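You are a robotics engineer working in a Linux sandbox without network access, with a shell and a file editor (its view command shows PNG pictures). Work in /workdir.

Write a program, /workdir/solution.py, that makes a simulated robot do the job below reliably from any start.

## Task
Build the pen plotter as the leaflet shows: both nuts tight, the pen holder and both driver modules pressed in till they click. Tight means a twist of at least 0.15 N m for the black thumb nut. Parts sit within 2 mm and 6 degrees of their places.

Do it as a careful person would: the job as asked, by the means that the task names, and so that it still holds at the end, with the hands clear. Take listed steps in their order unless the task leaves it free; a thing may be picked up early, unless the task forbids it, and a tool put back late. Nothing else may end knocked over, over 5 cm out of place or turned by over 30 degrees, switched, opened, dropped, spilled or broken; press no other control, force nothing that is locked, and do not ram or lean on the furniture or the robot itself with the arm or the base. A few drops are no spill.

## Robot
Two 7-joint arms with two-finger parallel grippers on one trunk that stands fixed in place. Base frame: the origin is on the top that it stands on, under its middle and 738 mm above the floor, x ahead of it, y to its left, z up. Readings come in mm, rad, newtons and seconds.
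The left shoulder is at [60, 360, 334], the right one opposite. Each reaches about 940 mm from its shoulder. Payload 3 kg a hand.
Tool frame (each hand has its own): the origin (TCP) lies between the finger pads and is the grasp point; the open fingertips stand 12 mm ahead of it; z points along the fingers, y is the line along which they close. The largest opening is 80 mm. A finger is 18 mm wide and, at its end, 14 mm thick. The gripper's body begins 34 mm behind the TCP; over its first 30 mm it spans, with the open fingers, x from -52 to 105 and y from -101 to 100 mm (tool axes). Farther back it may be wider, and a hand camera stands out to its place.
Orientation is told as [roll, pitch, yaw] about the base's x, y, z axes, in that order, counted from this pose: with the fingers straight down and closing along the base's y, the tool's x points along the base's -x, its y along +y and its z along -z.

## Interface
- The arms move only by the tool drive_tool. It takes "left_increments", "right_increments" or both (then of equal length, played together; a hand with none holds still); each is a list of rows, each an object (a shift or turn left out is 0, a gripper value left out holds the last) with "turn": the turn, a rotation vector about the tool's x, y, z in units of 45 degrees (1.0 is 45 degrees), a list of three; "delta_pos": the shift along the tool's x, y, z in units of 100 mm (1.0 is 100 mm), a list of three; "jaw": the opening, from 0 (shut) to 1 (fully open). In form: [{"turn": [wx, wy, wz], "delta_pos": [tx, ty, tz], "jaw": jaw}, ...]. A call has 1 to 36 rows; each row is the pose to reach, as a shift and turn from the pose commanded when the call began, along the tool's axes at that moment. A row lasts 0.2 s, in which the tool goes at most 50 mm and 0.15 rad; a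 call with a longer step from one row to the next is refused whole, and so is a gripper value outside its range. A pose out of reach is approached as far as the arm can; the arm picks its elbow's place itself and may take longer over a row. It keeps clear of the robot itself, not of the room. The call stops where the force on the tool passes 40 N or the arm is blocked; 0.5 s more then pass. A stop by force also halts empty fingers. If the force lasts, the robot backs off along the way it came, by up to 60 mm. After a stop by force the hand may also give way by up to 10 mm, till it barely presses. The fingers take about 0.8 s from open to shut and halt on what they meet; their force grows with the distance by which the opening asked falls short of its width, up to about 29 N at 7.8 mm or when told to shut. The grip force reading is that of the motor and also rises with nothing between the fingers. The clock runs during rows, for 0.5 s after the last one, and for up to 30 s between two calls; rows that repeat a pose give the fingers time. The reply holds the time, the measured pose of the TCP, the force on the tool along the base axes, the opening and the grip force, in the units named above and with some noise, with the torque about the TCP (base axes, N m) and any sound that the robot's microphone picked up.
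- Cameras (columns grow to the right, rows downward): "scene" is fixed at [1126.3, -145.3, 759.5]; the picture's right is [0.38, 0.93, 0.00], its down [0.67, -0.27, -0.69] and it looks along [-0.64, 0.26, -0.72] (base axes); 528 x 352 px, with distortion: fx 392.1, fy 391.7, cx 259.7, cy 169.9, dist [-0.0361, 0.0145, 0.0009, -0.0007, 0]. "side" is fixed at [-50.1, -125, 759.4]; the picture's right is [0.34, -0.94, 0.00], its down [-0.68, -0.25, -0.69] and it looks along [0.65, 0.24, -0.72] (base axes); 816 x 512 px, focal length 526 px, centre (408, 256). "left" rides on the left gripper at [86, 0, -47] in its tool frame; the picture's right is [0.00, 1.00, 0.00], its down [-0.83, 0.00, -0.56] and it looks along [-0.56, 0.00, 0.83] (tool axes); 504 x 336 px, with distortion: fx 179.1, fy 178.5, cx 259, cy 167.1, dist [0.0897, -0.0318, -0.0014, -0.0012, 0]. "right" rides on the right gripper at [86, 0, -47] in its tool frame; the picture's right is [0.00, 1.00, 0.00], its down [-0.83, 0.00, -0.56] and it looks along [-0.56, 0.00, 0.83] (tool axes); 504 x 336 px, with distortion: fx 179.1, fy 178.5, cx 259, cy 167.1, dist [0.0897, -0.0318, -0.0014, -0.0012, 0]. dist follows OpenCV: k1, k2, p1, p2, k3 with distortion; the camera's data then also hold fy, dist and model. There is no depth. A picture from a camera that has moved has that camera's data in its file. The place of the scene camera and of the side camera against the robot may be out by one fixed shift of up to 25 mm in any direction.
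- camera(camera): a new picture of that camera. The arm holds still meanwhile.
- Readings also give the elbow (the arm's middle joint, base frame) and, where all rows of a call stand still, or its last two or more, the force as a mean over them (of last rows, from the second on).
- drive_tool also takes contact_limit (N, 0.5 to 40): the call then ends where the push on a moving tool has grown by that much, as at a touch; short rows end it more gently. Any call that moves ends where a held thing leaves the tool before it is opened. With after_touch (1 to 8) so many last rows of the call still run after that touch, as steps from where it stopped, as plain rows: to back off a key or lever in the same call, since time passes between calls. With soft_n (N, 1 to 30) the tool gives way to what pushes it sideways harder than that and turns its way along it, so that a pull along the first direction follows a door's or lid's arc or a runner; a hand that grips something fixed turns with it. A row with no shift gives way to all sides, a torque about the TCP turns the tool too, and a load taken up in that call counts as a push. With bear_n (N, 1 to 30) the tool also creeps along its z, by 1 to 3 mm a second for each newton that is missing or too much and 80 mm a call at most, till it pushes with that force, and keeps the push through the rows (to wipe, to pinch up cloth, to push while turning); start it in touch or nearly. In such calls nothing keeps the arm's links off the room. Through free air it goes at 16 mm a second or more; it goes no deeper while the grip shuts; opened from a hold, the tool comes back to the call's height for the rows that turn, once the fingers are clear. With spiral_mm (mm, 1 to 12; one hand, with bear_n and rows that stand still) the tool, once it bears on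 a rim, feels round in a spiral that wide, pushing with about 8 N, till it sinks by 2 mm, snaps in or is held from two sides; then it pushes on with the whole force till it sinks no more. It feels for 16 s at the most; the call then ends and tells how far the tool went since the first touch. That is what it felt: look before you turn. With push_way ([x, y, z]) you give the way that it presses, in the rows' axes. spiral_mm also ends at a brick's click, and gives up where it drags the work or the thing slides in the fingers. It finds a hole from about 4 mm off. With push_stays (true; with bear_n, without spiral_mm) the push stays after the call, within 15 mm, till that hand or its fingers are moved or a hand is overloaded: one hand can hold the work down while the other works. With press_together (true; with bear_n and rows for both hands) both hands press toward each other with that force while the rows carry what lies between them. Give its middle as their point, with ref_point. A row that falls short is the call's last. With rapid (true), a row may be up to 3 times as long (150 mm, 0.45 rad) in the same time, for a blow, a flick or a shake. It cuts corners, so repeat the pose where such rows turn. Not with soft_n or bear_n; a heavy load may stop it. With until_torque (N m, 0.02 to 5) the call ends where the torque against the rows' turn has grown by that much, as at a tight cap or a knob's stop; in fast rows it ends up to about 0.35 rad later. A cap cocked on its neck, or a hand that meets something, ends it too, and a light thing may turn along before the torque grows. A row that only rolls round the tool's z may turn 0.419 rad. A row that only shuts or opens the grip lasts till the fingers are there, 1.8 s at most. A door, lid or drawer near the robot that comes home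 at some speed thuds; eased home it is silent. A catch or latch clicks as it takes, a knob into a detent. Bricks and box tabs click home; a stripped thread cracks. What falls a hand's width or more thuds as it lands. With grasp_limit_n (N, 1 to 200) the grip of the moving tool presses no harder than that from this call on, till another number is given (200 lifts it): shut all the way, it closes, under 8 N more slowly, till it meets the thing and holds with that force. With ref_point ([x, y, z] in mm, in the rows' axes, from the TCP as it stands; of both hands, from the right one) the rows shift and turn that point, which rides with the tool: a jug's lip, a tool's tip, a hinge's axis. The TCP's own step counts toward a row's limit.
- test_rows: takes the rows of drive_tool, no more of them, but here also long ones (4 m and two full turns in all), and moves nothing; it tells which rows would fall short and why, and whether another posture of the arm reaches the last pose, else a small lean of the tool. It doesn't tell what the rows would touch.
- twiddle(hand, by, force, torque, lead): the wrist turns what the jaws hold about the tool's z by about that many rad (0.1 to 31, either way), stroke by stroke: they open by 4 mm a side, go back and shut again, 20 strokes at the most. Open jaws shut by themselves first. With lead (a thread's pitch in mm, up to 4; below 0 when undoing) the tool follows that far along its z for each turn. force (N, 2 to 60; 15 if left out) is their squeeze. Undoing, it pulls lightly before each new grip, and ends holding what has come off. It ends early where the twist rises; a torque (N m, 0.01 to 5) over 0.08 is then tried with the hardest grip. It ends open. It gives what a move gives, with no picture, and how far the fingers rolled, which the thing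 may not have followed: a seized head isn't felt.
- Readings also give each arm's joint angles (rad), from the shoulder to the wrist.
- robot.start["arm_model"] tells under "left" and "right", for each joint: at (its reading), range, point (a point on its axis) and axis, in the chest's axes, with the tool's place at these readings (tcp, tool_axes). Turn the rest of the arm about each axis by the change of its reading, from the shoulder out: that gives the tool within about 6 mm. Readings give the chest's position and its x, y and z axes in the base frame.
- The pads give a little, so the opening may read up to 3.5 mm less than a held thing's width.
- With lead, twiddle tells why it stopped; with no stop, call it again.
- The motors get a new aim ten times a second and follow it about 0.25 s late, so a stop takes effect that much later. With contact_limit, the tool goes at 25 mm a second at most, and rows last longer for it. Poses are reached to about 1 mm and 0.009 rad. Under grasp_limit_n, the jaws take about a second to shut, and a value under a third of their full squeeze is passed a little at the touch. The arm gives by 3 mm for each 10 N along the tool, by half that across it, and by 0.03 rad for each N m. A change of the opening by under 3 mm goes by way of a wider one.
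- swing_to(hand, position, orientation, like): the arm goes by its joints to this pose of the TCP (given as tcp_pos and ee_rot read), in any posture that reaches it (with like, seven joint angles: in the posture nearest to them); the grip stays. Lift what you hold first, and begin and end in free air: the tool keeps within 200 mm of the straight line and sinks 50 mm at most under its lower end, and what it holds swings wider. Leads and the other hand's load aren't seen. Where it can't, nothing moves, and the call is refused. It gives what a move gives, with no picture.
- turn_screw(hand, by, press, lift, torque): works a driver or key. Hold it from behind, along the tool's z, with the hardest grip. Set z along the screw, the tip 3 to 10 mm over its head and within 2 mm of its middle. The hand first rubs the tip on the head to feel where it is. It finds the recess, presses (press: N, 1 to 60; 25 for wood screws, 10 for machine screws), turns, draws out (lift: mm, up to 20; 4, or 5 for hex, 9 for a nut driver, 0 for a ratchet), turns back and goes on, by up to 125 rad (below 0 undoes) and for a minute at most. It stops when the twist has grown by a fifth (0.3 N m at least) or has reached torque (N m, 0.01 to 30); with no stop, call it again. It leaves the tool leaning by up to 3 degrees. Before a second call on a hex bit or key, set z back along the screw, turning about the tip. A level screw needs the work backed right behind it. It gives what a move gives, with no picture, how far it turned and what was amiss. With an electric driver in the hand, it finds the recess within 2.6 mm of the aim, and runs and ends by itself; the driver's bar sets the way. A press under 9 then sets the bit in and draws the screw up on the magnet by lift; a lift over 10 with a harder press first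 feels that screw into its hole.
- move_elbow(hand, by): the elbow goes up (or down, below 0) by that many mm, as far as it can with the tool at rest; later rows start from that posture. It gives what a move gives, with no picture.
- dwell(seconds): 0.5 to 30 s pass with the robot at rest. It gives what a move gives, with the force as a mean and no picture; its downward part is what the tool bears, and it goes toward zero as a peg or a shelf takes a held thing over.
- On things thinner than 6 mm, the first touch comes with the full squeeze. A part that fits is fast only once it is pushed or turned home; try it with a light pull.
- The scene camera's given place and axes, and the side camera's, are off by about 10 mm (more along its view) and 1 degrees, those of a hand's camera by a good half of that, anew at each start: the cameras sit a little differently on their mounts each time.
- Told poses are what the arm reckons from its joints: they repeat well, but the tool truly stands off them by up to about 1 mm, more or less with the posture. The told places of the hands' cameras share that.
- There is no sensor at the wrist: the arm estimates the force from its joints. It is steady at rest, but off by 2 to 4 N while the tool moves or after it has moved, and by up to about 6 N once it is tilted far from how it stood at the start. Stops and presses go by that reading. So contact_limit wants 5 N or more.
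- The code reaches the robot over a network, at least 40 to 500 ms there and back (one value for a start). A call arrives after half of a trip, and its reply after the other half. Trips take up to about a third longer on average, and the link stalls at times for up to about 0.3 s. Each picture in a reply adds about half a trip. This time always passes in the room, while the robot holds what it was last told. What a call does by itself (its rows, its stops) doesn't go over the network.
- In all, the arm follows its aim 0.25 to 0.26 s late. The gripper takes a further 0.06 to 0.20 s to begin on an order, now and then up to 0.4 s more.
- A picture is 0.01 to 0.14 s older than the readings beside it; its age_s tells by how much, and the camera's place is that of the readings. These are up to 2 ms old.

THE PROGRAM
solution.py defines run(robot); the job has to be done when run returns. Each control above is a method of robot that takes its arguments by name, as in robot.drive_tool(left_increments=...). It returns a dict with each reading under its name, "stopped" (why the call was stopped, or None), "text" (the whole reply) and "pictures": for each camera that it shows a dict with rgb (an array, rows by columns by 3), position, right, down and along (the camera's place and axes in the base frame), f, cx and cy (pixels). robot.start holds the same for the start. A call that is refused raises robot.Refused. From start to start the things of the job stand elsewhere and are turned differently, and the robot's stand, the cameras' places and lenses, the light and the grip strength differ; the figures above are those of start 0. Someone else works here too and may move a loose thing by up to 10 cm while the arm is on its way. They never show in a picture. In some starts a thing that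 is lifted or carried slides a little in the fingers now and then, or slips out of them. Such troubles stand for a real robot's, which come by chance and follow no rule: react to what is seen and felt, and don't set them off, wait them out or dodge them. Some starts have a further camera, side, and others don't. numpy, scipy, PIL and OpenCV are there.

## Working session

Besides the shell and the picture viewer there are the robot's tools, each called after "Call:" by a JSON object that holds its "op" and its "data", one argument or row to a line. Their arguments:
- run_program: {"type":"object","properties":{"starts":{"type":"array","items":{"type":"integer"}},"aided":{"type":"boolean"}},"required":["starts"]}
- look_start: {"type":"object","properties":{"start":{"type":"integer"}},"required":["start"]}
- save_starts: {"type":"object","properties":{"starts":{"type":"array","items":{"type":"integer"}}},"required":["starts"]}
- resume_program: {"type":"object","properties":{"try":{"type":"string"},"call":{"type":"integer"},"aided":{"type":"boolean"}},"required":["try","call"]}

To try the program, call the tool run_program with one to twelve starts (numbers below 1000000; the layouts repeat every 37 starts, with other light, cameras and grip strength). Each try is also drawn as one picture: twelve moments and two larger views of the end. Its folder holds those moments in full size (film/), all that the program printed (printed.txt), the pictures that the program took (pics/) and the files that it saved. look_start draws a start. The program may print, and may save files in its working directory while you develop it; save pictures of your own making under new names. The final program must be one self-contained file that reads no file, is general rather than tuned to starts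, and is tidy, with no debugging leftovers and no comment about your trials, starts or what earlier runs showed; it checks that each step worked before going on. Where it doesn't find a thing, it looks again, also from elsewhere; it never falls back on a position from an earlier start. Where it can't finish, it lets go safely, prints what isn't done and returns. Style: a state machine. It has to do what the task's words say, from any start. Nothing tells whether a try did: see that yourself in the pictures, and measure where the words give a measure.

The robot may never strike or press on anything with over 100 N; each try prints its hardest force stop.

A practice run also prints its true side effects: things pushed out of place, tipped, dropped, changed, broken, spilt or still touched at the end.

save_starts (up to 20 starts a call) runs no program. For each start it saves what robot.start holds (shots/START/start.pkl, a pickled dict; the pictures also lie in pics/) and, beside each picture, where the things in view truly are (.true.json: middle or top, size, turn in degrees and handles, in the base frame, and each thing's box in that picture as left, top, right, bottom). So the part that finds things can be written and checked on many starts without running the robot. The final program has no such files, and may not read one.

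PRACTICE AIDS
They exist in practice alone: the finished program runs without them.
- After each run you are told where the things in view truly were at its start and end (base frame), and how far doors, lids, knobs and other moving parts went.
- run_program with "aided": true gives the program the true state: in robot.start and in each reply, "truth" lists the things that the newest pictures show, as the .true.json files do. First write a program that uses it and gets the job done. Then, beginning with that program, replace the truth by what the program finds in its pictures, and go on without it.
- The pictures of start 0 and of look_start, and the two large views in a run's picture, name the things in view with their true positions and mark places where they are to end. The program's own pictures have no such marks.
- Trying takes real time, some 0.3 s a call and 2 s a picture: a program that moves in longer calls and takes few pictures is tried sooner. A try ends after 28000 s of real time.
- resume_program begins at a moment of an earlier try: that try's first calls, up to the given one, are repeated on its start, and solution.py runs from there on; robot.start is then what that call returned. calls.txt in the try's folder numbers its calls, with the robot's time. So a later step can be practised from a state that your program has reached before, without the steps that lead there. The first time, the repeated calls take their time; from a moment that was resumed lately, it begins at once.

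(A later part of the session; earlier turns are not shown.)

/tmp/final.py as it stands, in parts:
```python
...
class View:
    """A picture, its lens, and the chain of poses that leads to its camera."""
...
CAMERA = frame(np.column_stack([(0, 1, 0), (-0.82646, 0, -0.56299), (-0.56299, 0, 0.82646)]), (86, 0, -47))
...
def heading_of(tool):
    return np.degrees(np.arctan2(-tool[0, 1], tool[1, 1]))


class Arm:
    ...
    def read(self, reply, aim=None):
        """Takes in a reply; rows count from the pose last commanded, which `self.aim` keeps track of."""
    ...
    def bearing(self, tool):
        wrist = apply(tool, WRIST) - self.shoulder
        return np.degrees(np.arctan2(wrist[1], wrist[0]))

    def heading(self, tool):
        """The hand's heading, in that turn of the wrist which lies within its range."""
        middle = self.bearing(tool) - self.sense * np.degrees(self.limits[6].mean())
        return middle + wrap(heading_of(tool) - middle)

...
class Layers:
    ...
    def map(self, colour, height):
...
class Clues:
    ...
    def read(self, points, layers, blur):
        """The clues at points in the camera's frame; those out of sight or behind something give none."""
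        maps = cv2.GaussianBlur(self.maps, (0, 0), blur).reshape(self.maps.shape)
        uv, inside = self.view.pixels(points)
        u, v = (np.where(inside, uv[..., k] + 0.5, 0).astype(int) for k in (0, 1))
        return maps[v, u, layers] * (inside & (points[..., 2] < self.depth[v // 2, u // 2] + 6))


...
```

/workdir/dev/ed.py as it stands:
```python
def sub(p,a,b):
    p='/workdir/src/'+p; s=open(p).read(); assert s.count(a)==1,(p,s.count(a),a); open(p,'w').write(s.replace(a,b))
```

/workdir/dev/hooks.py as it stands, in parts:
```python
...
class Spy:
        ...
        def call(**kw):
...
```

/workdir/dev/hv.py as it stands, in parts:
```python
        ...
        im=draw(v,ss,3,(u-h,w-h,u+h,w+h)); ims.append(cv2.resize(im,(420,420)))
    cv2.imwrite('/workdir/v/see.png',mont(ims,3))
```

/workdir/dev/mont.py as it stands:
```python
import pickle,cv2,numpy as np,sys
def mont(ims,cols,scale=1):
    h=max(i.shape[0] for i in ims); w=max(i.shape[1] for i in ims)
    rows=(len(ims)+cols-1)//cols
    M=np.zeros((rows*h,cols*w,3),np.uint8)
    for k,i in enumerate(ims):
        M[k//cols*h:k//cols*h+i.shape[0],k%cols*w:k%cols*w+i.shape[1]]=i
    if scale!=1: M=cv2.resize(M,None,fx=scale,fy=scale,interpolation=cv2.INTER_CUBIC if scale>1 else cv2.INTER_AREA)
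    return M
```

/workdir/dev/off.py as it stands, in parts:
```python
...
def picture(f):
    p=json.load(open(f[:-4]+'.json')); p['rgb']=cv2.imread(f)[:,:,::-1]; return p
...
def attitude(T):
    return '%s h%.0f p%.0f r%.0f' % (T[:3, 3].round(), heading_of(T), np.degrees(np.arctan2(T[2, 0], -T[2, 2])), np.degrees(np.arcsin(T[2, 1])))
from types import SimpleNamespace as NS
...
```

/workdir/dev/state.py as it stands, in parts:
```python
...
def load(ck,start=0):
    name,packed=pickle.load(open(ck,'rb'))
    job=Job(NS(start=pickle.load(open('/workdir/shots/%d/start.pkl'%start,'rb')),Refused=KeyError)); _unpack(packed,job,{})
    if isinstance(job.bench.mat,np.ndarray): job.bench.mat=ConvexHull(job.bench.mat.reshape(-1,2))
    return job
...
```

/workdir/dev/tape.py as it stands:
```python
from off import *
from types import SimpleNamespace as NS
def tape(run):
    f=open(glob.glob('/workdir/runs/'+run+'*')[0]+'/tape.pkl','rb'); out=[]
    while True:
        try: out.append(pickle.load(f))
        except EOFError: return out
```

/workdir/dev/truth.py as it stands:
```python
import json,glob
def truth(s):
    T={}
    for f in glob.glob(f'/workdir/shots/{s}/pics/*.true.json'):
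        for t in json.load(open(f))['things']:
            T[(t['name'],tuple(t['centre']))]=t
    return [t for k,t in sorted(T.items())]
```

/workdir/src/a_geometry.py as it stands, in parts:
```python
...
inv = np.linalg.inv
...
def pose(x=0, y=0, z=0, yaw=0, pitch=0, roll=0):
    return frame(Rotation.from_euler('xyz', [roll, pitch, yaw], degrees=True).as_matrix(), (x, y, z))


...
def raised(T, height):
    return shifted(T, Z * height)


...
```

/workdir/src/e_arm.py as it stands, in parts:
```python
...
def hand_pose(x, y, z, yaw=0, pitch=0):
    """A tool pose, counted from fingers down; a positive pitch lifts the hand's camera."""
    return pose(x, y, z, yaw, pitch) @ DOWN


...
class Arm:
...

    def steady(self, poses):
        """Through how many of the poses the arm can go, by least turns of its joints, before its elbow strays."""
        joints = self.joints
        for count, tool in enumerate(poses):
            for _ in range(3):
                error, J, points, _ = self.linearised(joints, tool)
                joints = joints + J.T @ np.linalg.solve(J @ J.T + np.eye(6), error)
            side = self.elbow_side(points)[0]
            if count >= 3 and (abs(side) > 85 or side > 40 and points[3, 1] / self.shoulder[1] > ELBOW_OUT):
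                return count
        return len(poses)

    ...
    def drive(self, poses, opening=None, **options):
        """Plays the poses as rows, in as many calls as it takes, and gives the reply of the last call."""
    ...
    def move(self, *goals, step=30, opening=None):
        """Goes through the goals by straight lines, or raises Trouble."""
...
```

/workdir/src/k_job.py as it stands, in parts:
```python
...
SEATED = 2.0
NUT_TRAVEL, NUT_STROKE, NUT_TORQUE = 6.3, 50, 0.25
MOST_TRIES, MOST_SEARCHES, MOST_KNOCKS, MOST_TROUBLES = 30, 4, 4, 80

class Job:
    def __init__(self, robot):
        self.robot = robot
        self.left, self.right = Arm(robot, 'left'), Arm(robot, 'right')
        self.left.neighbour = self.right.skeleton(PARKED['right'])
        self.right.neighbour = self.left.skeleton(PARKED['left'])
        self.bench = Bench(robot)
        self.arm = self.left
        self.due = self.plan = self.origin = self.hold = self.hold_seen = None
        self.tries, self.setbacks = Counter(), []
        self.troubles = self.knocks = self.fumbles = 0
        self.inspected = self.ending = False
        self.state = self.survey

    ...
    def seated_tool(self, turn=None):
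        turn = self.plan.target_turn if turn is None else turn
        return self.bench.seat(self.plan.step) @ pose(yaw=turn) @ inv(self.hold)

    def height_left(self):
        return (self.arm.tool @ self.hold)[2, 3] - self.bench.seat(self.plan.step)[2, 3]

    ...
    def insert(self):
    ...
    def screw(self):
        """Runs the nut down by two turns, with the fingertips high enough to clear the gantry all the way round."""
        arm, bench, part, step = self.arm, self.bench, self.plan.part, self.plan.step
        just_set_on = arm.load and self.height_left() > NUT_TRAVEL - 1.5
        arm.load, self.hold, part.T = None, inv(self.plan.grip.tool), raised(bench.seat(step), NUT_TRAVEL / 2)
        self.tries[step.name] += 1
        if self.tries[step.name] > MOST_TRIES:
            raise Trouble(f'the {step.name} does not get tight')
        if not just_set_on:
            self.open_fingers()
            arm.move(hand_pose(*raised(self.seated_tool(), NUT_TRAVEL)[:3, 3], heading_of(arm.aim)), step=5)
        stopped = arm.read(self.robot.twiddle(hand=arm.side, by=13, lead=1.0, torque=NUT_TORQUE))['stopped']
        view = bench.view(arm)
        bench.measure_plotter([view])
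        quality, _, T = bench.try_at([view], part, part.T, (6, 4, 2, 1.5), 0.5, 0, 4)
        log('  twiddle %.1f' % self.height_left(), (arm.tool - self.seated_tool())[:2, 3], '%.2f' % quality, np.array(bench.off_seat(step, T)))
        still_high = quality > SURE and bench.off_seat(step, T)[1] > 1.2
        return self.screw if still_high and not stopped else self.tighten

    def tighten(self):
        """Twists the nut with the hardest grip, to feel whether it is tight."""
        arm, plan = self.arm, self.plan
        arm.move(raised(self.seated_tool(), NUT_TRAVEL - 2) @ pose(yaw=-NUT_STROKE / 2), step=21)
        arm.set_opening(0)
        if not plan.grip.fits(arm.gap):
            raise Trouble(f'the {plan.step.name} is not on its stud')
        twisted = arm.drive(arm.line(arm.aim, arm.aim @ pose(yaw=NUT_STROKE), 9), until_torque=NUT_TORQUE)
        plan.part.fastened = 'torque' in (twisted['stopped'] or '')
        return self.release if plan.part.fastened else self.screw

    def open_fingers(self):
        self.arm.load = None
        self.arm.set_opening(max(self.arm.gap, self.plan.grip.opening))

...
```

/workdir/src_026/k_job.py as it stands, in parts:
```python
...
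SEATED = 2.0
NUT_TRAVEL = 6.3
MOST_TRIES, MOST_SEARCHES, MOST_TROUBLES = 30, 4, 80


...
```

```bash
cd /workdir/dev; export OMP_NUM_THREADS=1 OPENBLAS_NUM_THREADS=1; timeout 200 python3 - <<'EOF'
from tape import *
arm=Arm(NS(start=pickle.load(open('/workdir/shots/0/start.pkl','rb'))),'left')
print(arm.limits,arm.sense)
for run in ['028_start%d'%k for k in range(56,62)]:
    calls=[l.split() for l in open('/workdir/runs/'+run+'/calls.txt')]
    cams=[int(c[0]) for c in calls if c[3]=='camera']
    files=sorted(f for f in glob.glob('/workdir/runs/'+run+'/pics/*.png') if '/000_' not in f)
    out=[]
    for n,f in zip(cams,files):
        if calls[n-2][3]=='twiddle':
            tool=View(picture(f)).told@inv(CAMERA)
            mid=arm.bearing(tool)-arm.sense*np.degrees(arm.limits[6].mean())
            out.append('#%d z%.1f h%.0f(%.0f)'%(n,tool[2,3],heading_of(tool),arm.heading(tool)-mid))
    print(run,len(cams),len(files),' '.join(out))
for run in ('026_start45','027_start45'):
    for name,kw,rep in tape(run):
        if name=='twiddle':
            arm.read(rep); print('%.0f q7=%.0f'%(heading_of(arm.tool),np.degrees(arm.joints[6]-arm.limits[6].mean())),end='; ')
EOF
```

```text
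[[-2.86  2.86]
 [-1.73  1.73]
 [-2.86  2.86]
 [ 0.1   3.04]
 [-2.86  2.86]
 [-0.58  3.12]
 [-3.65  2.08]] -1.0
028_start56 114 114 #239 z111.3 h155(-130) #243 z111.4 h130(-155) #247 z111.4 h105(180) #290 z110.3 h140(-157) #294 z111.3 h-65(-2) #298 z110.5 h-90(-27)
028_start57 120 120 #245 z109.6 h-40(30) #249 z110.9 h-65(5) #253 z110.9 h-90(-19) #260 z113.3 h-129(-58) #267 z113.0 h-64(6) #291 z111.5 h140(-159) #295 z112.0 h-65(-4) #299 z112.3 h-91(-30) #306 z114.3 h-65(-3) #313 z115.7 h-65(-4)
028_start58 114 114 #237 z111.9 h140(-148) #241 z110.2 h-65(8) #245 z112.1 h-90(-16) #285 z111.4 h140(-155) #289 z112.3 h-65(-0) #293 z111.6 h-90(-25)
028_start59 147 147 #256 z110.4 h-40(32) #260 z110.6 h-66(7) #264 z110.4 h-90(-18) #306 z112.1 h141(-156) #310 z109.9 h-64(-1) #314 z113.0 h-89(-26)
028_start60 73 73 #230 z111.0 h155(-132) #234 z110.4 h-50(23) #238 z112.1 h104(177)
028_start61 139 139 #321 z112.2 h140(-145) #325 z111.0 h-65(9) #329 z111.1 h-71(3) #369 z112.2 h140(-154) #373 z110.2 h115(-180) #377 z113.1 h-91(-25)
140 q7=-139; 114 q7=-163; -92 q7=-18; -116 q7=-40; -141 q7=-65; -166 q7=-92; -81 q7=-8; 139 q7=-137; -67 q7=1; -93 q7=-23; -118 q7=-46; -143 q7=-69; -168 q7=-91; 167 q7=-113; 142 q7=-135; 141 q7=-136; 139 q7=-137; 139 q7=-138; -64 q7=3; 
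```

```bash
cd /workdir; python3 - <<'EOF'
for k in range(56,62):
    C=[l.split() for l in open('runs/028_start%d/calls.txt'%k)]
    out=[];last=-99
    for i,c in enumerate(C):
        dt=float(c[1])-float(C[i-1][1])
        if c[3]=='twiddle': last=i; out.append('\n   #%s TW %.0f'%(c[0],dt))
        elif i-last<9 : out.append('%s%.1f'%(c[3][0],dt))
    print(k,' '.join(out))
EOF
```

```text
56 
   #238 TW 42 c0.1 d1.0 d1.0 
   #242 TW 50 c0.1 d1.1 d1.0 
   #246 TW 50 c0.1 d5.7 d4.4 d1.2 d2.3 d1.5 d1.4 c0.1 
   #289 TW 42 c0.1 d1.2 d0.9 
   #293 TW 60 c0.1 d1.1 d1.0 
   #297 TW 51 c0.1 d4.3 d1.2 d3.0 d1.5 d1.4 c0.1 d7.0
57 
   #244 TW 50 c0.1 d1.2 d1.0 
   #248 TW 51 c0.2 d1.1 d1.0 
   #252 TW 52 c0.1 d4.2 d1.3 d5.3 d1.0 d1.1 
   #259 TW 30 c0.1 d5.1 d1.3 d5.2 d1.1 d1.0 
   #266 TW 62 c0.1 d3.4 d1.3 d2.5 d1.1 d1.6 c0.1 d6.5 
   #290 TW 42 c0.1 d1.3 d1.0 
   #294 TW 60 c0.1 d1.3 d1.1 
   #298 TW 52 c0.1 d4.2 d1.3 d6.4 d1.1 d1.1 
   #305 TW 57 c0.2 d3.3 d1.2 d6.1 d1.0 d1.1 
   #312 TW 57 c0.2 d3.3 d1.3 d1.5 d1.0 d1.4 c0.2 d9.8
58 
   #236 TW 42 c0.2 d1.2 d1.1 
   #240 TW 59 c0.2 d1.2 d1.1 
   #244 TW 52 c0.2 d4.3 d1.3 d1.2 d1.6 d1.7 c0.2 d11.7 
   #284 TW 41 c0.2 d1.3 d1.1 
   #288 TW 60 c0.2 d1.4 d1.1 
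   #292 TW 51 c0.2 d4.3 d1.3 d1.2 d1.1 d1.7 c0.2 d6.7
59 
   #255 TW 51 c0.1 d1.2 d1.0 
   #259 TW 52 c0.1 d1.1 d1.0 
   #263 TW 53 c0.1 d4.1 d1.2 d1.6 d1.0 d1.6 c0.1 d12.2 
   #305 TW 42 c0.0 d1.1 d1.0 
   #309 TW 61 c0.0 d1.1 d1.0 
   #313 TW 52 c0.1 d4.1 d1.2 d2.9 d1.0 d1.4 c0.1 d9.8
60 
   #229 TW 41 c0.0 d1.0 d0.9 
   #233 TW 58 c0.1 d1.0 d1.0 
   #237 TW 43 c0.3 d2.3 d1.7 d0.7 d1.3 d1.1 m1.1 m22.8
61 
   #320 TW 42 c0.2 d1.4 d1.2 
   #324 TW 61 c0.3 d1.4 d1.2 
   #328 TW 62 c0.3 d3.8 d1.5 d1.3 d1.7 d1.8 c0.3 d8.2 
   #368 TW 42 c0.3 d1.5 d1.2 
   #372 TW 51 c0.3 d1.5 d1.2 
   #376 TW 61 c0.3 d4.3 d1.2 d2.2 d1.2 d1.8 c0.2 d9.8
```

```bash
cd /workdir; cat > /tmp/e4.py <<'EOF'
import sys; sys.path.insert(0,'/workdir/dev')
from ed import sub
sub('e_arm.py','''    def steady(self, poses):''','''    def unwind(self):
        """Rolls the hand about its own axis until the wrist is in the middle of its range."""
        turn = self.sense * np.degrees(self.limits[6].mean() - self.joints[6])
        self.drive([self.aim @ pose(yaw=angle) for angle in np.linspace(0, turn, 2 + int(abs(turn) / 8))[1:]])

    def steady(self, poses):''')
sub('k_job.py','''        stopped = arm.read(self.robot.twiddle(hand=arm.side, by=13, lead=1.0, torque=NUT_TORQUE))['stopped']
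        view = bench.view(arm)
''','''        stopped = arm.read(self.robot.twiddle(hand=arm.side, by=13, lead=1.0, torque=0.25))['stopped']
        arm.drive([raised(arm.aim, np.clip(NUT_TRAVEL - self.height_left(), 0, 5))])
        arm.unwind()
        view = bench.view(arm)
''')
sub('k_job.py','''        """Twists the nut with the hardest grip, to feel whether it is tight."""
        arm, plan = self.arm, self.plan
        arm.move(raised(self.seated_tool(), NUT_TRAVEL - 2) @ pose(yaw=-NUT_STROKE / 2), step=21)
''','''        """Twists the nut with the hardest grip until it resists; if the fingers slip first, less will do next time."""
        arm, plan = self.arm, self.plan
        torque = NUT_TORQUES[min(self.twists[plan.step.name], len(NUT_TORQUES) - 1)]
        self.twists[plan.step.name] += 1
        self.centre_on_nut(NUT_TRAVEL - 2)
''')
sub('k_job.py','pose(yaw=NUT_STROKE), 9), until_torque=NUT_TORQUE)','pose(yaw=36), 6), until_torque=torque)')
sub('k_job.py','''            arm.move(hand_pose(*raised(self.seated_tool(), NUT_TRAVEL)[:3, 3], heading_of(arm.aim)), step=5)
''','''            self.centre_on_nut(NUT_TRAVEL)
''')
sub('k_job.py','''    def open_fingers(self):''','''    def centre_on_nut(self, height):
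        self.arm.move(hand_pose(*raised(self.seated_tool(), height)[:3, 3], heading_of(self.arm.aim)), step=5)

    def open_fingers(self):''')
sub('k_job.py','NUT_TRAVEL, NUT_STROKE, NUT_TORQUE = 6.3, 50, 0.25\n','NUT_TRAVEL = 6.3\nNUT_TORQUES = (0.3, 0.25, 0.21, 0.18)\n')
sub('k_job.py','self.tries, self.setbacks = Counter(), []','self.tries, self.twists, self.setbacks = Counter(), Counter(), []')
EOF
python3 /tmp/e4.py; sed -n 370,440p runs/028_start59/calls.txt | awk '{printf "%s:%s:%s ",$1,$2,substr($4,1,1)}'; sed -n 315,370p runs/028_start59/calls.txt | awk '{printf "%s:%s:%s ",$1,$2,substr($4,1,1)}'; ls dev
```

```text
370:1015.8:d 371:1015.9:c 372:1021.5:d 373:1021.6:c 374:1036.0:d 375:1036.1:c 376:1041.7:d 377:1041.7:c 378:1049.0:d 379:1049.1:c 380:1066.4:d 381:1067.2:m 382:1072.8:d 383:1072.8:c 384:1078.8:d 385:1078.9:c 386:1084.2:d 387:1084.3:c 388:1087.2:m 389:1094.8:d 390:1094.9:c 391:1096.3:d 392:1096.4:c 393:1097.6:d 394:1099.8:d 395:1100.8:d 396:1100.9:c 397:1104.4:d 398:1105.6:m 399:1113.5:d 400:1117.3:d 401:1117.4:c 402:1119.1:d 403:1120.9:d 404:1121.9:d 405:1124.3:d 406:1125.8:m 407:1131.5:d 408:1132.5:d 409:1133.4:m 410:1134.8:d 411:1135.9:m 412:1137.3:d 413:1142.9:d 414:1143.0:c 415:1151.0:d 416:1151.1:c 417:1152.0:m 418:1157.5:d 419:1157.6:c 420:1167.2:d 421:1167.3:c 422:1174.7:d 423:1174.8:c 424:1176.2:m 425:1183.3:d 426:1183.4:c 427:1190.0:m 428:1197.9:d 429:1201.3:d 430:1201.4:c 431:1203.2:d 432:1203.2:c 433:1204.9:d 434:1206.9:d 435:1208.1:d 436:1208.2:c 437:1209.7:d 438:1210.6:m 439:1216.9:d 440:1217.0:c 315:896.9:d 316:898.1:d 317:901.0:d 318:902.0:d 319:903.4:d 320:903.5:c 321:913.3:d 322:922.2:d 323:923.0:d 324:923.1:c 325:924.8:d 326:924.9:c 327:926.6:d 328:928.6:d 329:929.6:d 330:929.7:c 331:931.0:d 332:932.5:m 333:940.7:d 334:948.5:d 335:949.7:d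 336:949.8:c 337:951.6:d 338:951.7:c 339:952.9:d 340:955.5:d 341:957.4:d 342:958.8:d 343:959.8:d 344:959.9:c 345:970.5:d 346:971.7:d 347:971.7:c 348:973.3:d 349:973.4:c 350:974.6:d 351:976.6:d 352:977.8:d 353:977.8:c 354:979.5:d 355:983.1:d 356:983.2:c 357:985.0:d 358:985.1:c 359:986.3:d 360:987.9:d 361:989.9:d 362:992.5:d 363:995.1:d 364:997.2:d 365:998.6:d 366:999.6:d 367:999.7:c 368:1007.8:d 369:1007.9:c 370:1015.8:d cam.py
cases.py
cl.py
col.pkl
col.py
col2.pkl
col2.py
crop.py
det.py
droptest.py
ed.py
ev.sh
far.py
fs.py
h1.py
h2.py
h3.py
h4.py
h5.py
hooks.py
hr.py
hr.sh
hv.py
ik.py
j1.py
lf.py
lg.sh
lib0.py
lint.py
m1.pkl
m1.py
m2.py
m3.pkl
m3.py
m4.py
m5.pkl
m5.py
mc.py
mc2.py
meas.py
mont.py
mp.py
off.py
p2.py
p3.py
pa.py
pb.py
pc.py
pl.py
pn.py
q.py
rt.py
see.py
sl.py
sliptest.py
sliptest2.py
sm.py
state.py
sv.py
t1.py
tape.py
truth.py
x1.py
z.py
```

View /workdir/runs/028_start59/film.png

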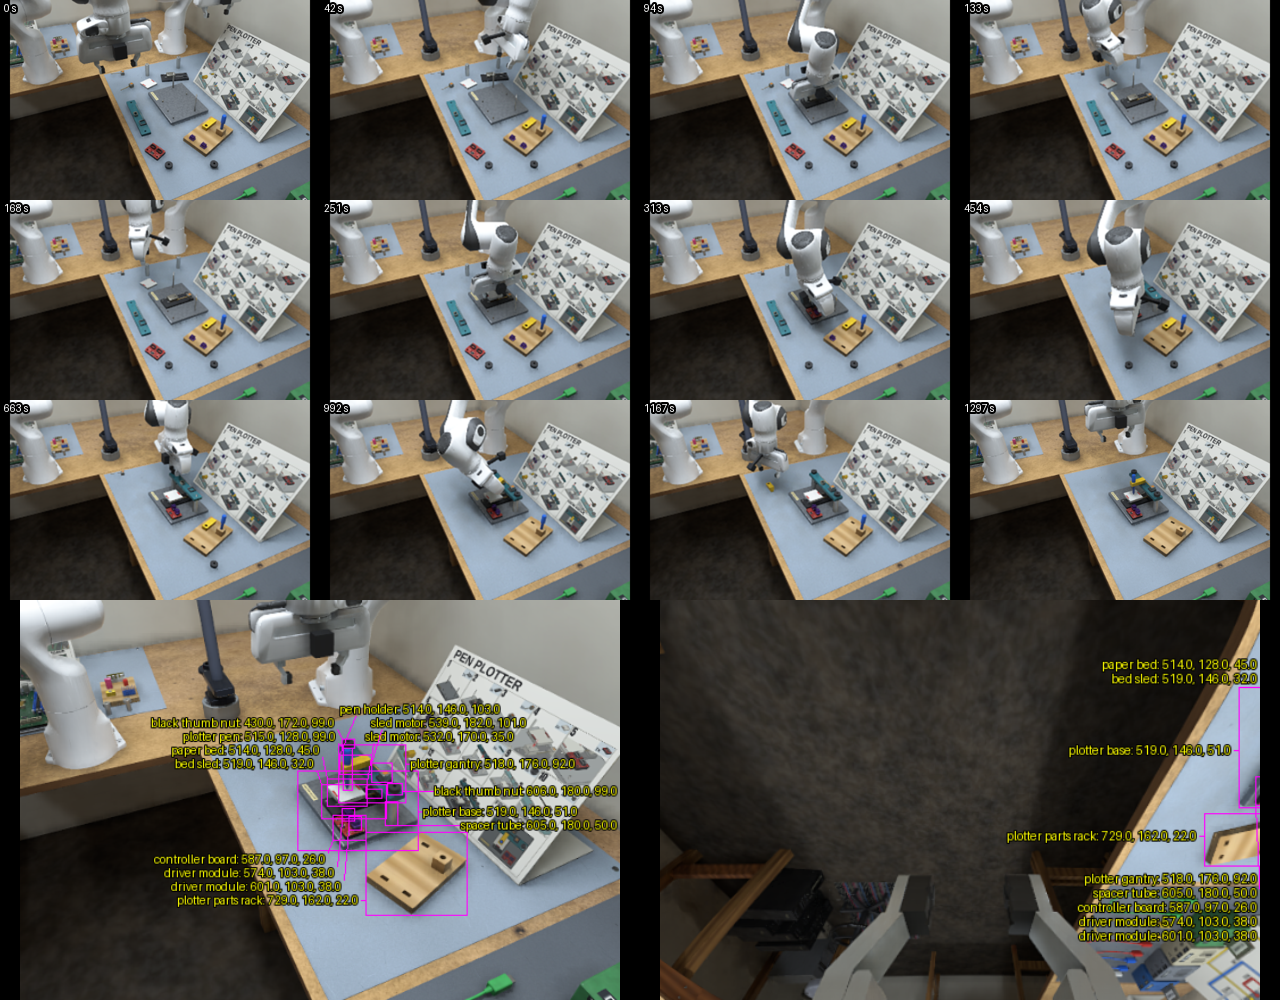

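```bash
cd /workdir/dev; export OMP_NUM_THREADS=1 OPENBLAS_NUM_THREADS=1; cat > pv.py <<'EOF'
# pv.py RUN call... : montage of the hand's pictures of a final-build run
from off import *
run=glob.glob('/workdir/runs/'+sys.argv[1]+'*')[0]
calls=[l.split() for l in open(run+'/calls.txt')]
cams=[int(c[0]) for c in calls if c[3]=='camera']
files=dict(zip(cams,sorted(f for f in glob.glob(run+'/pics/*.png') if '/000_' not in f)))
ims=[]
for n in map(int,sys.argv[2:]):
    tool=View(picture(files[n])).told@inv(CAMERA)
    print(n,tool[:3,3],'h%.0f p%.0f'%(heading_of(tool),np.degrees(np.arctan2(tool[2,0],-tool[2,2]))))
    im=cv2.imread(files[n])[::-1,::-1][20:316,60:444].copy(); im=cv2.resize(im,None,fx=1.3,fy=1.3,interpolation=cv2.INTER_CUBIC)
    cv2.putText(im,str(n),(5,20),0,0.7,(0,0,255),2); ims.append(im)
cv2.imwrite('/workdir/v/see.png',mont(ims,3))
EOF
timeout 100 python3 pv.py 028_start59 353 356 358 367 369 375
```

```text
353 [701.47 173.44  38.89] h-70 p42
356 [515.06 135.85 148.57] h-88 p42
358 [515.13 135.52 136.94] h-88 p42
367 [515.37 136.83 117.75] h-87 p43
369 [513.47 146.43 240.23] h-0 p-0
375 [513.6  138.85 146.37] h150 p-0
```

View /workdir/v/see.png

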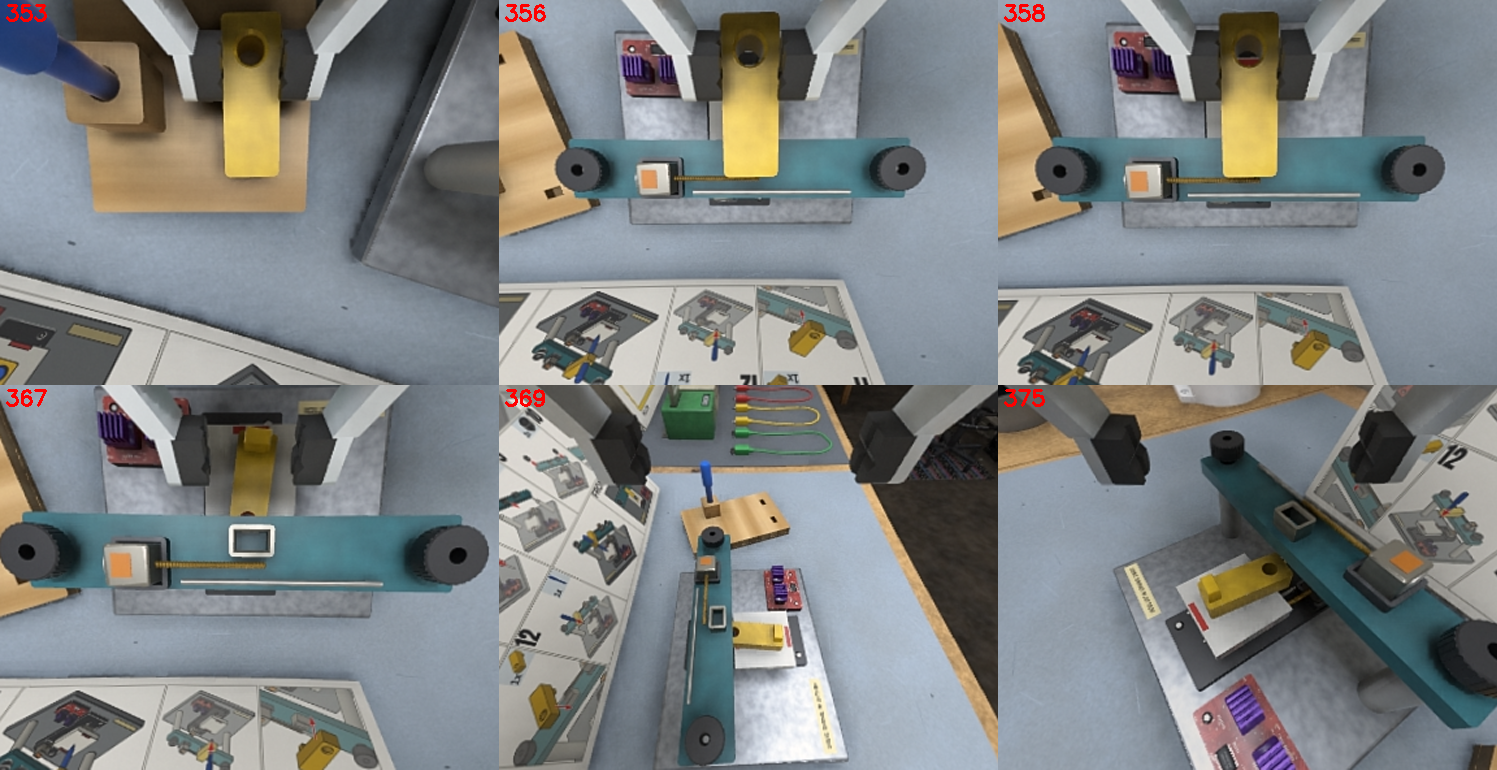

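```bash
cd /workdir; ls; wc -l src/*.py; cat final.sh
```

```text
__pycache__
build.sh
dev
final.sh
final_028.py
pics
runs
shots
solution.py
src
src_026
src_v0
src_v1
src_v2
start0
v
   101 src/a_geometry.py
   178 src/b_shape.py
   225 src/c_parts.py
   201 src/d_fit.py
   213 src/e_arm.py
   136 src/f_find.py
   198 src/f_hunt.py
   316 src/g_bench.py
   139 src/h_grips.py
   142 src/i_ways.py
   251 src/j_plan.py
   527 src/k_job.py
  2627 total
#!/bin/bash
# final.sh OUT : the program without development lines
cat /workdir/src/*.py | grep -v '^ *\(log\|keep_picture\|checkpoint\)(' | python3 -c "
import sys; sys.stdout.write(sys.stdin.read().rstrip() + '\n')" > $1
python3 -c "import ast,sys; ast.parse(open('$1').read())"
awk 'length > 120 {print FILENAME": "FNR": "length}' $1
```

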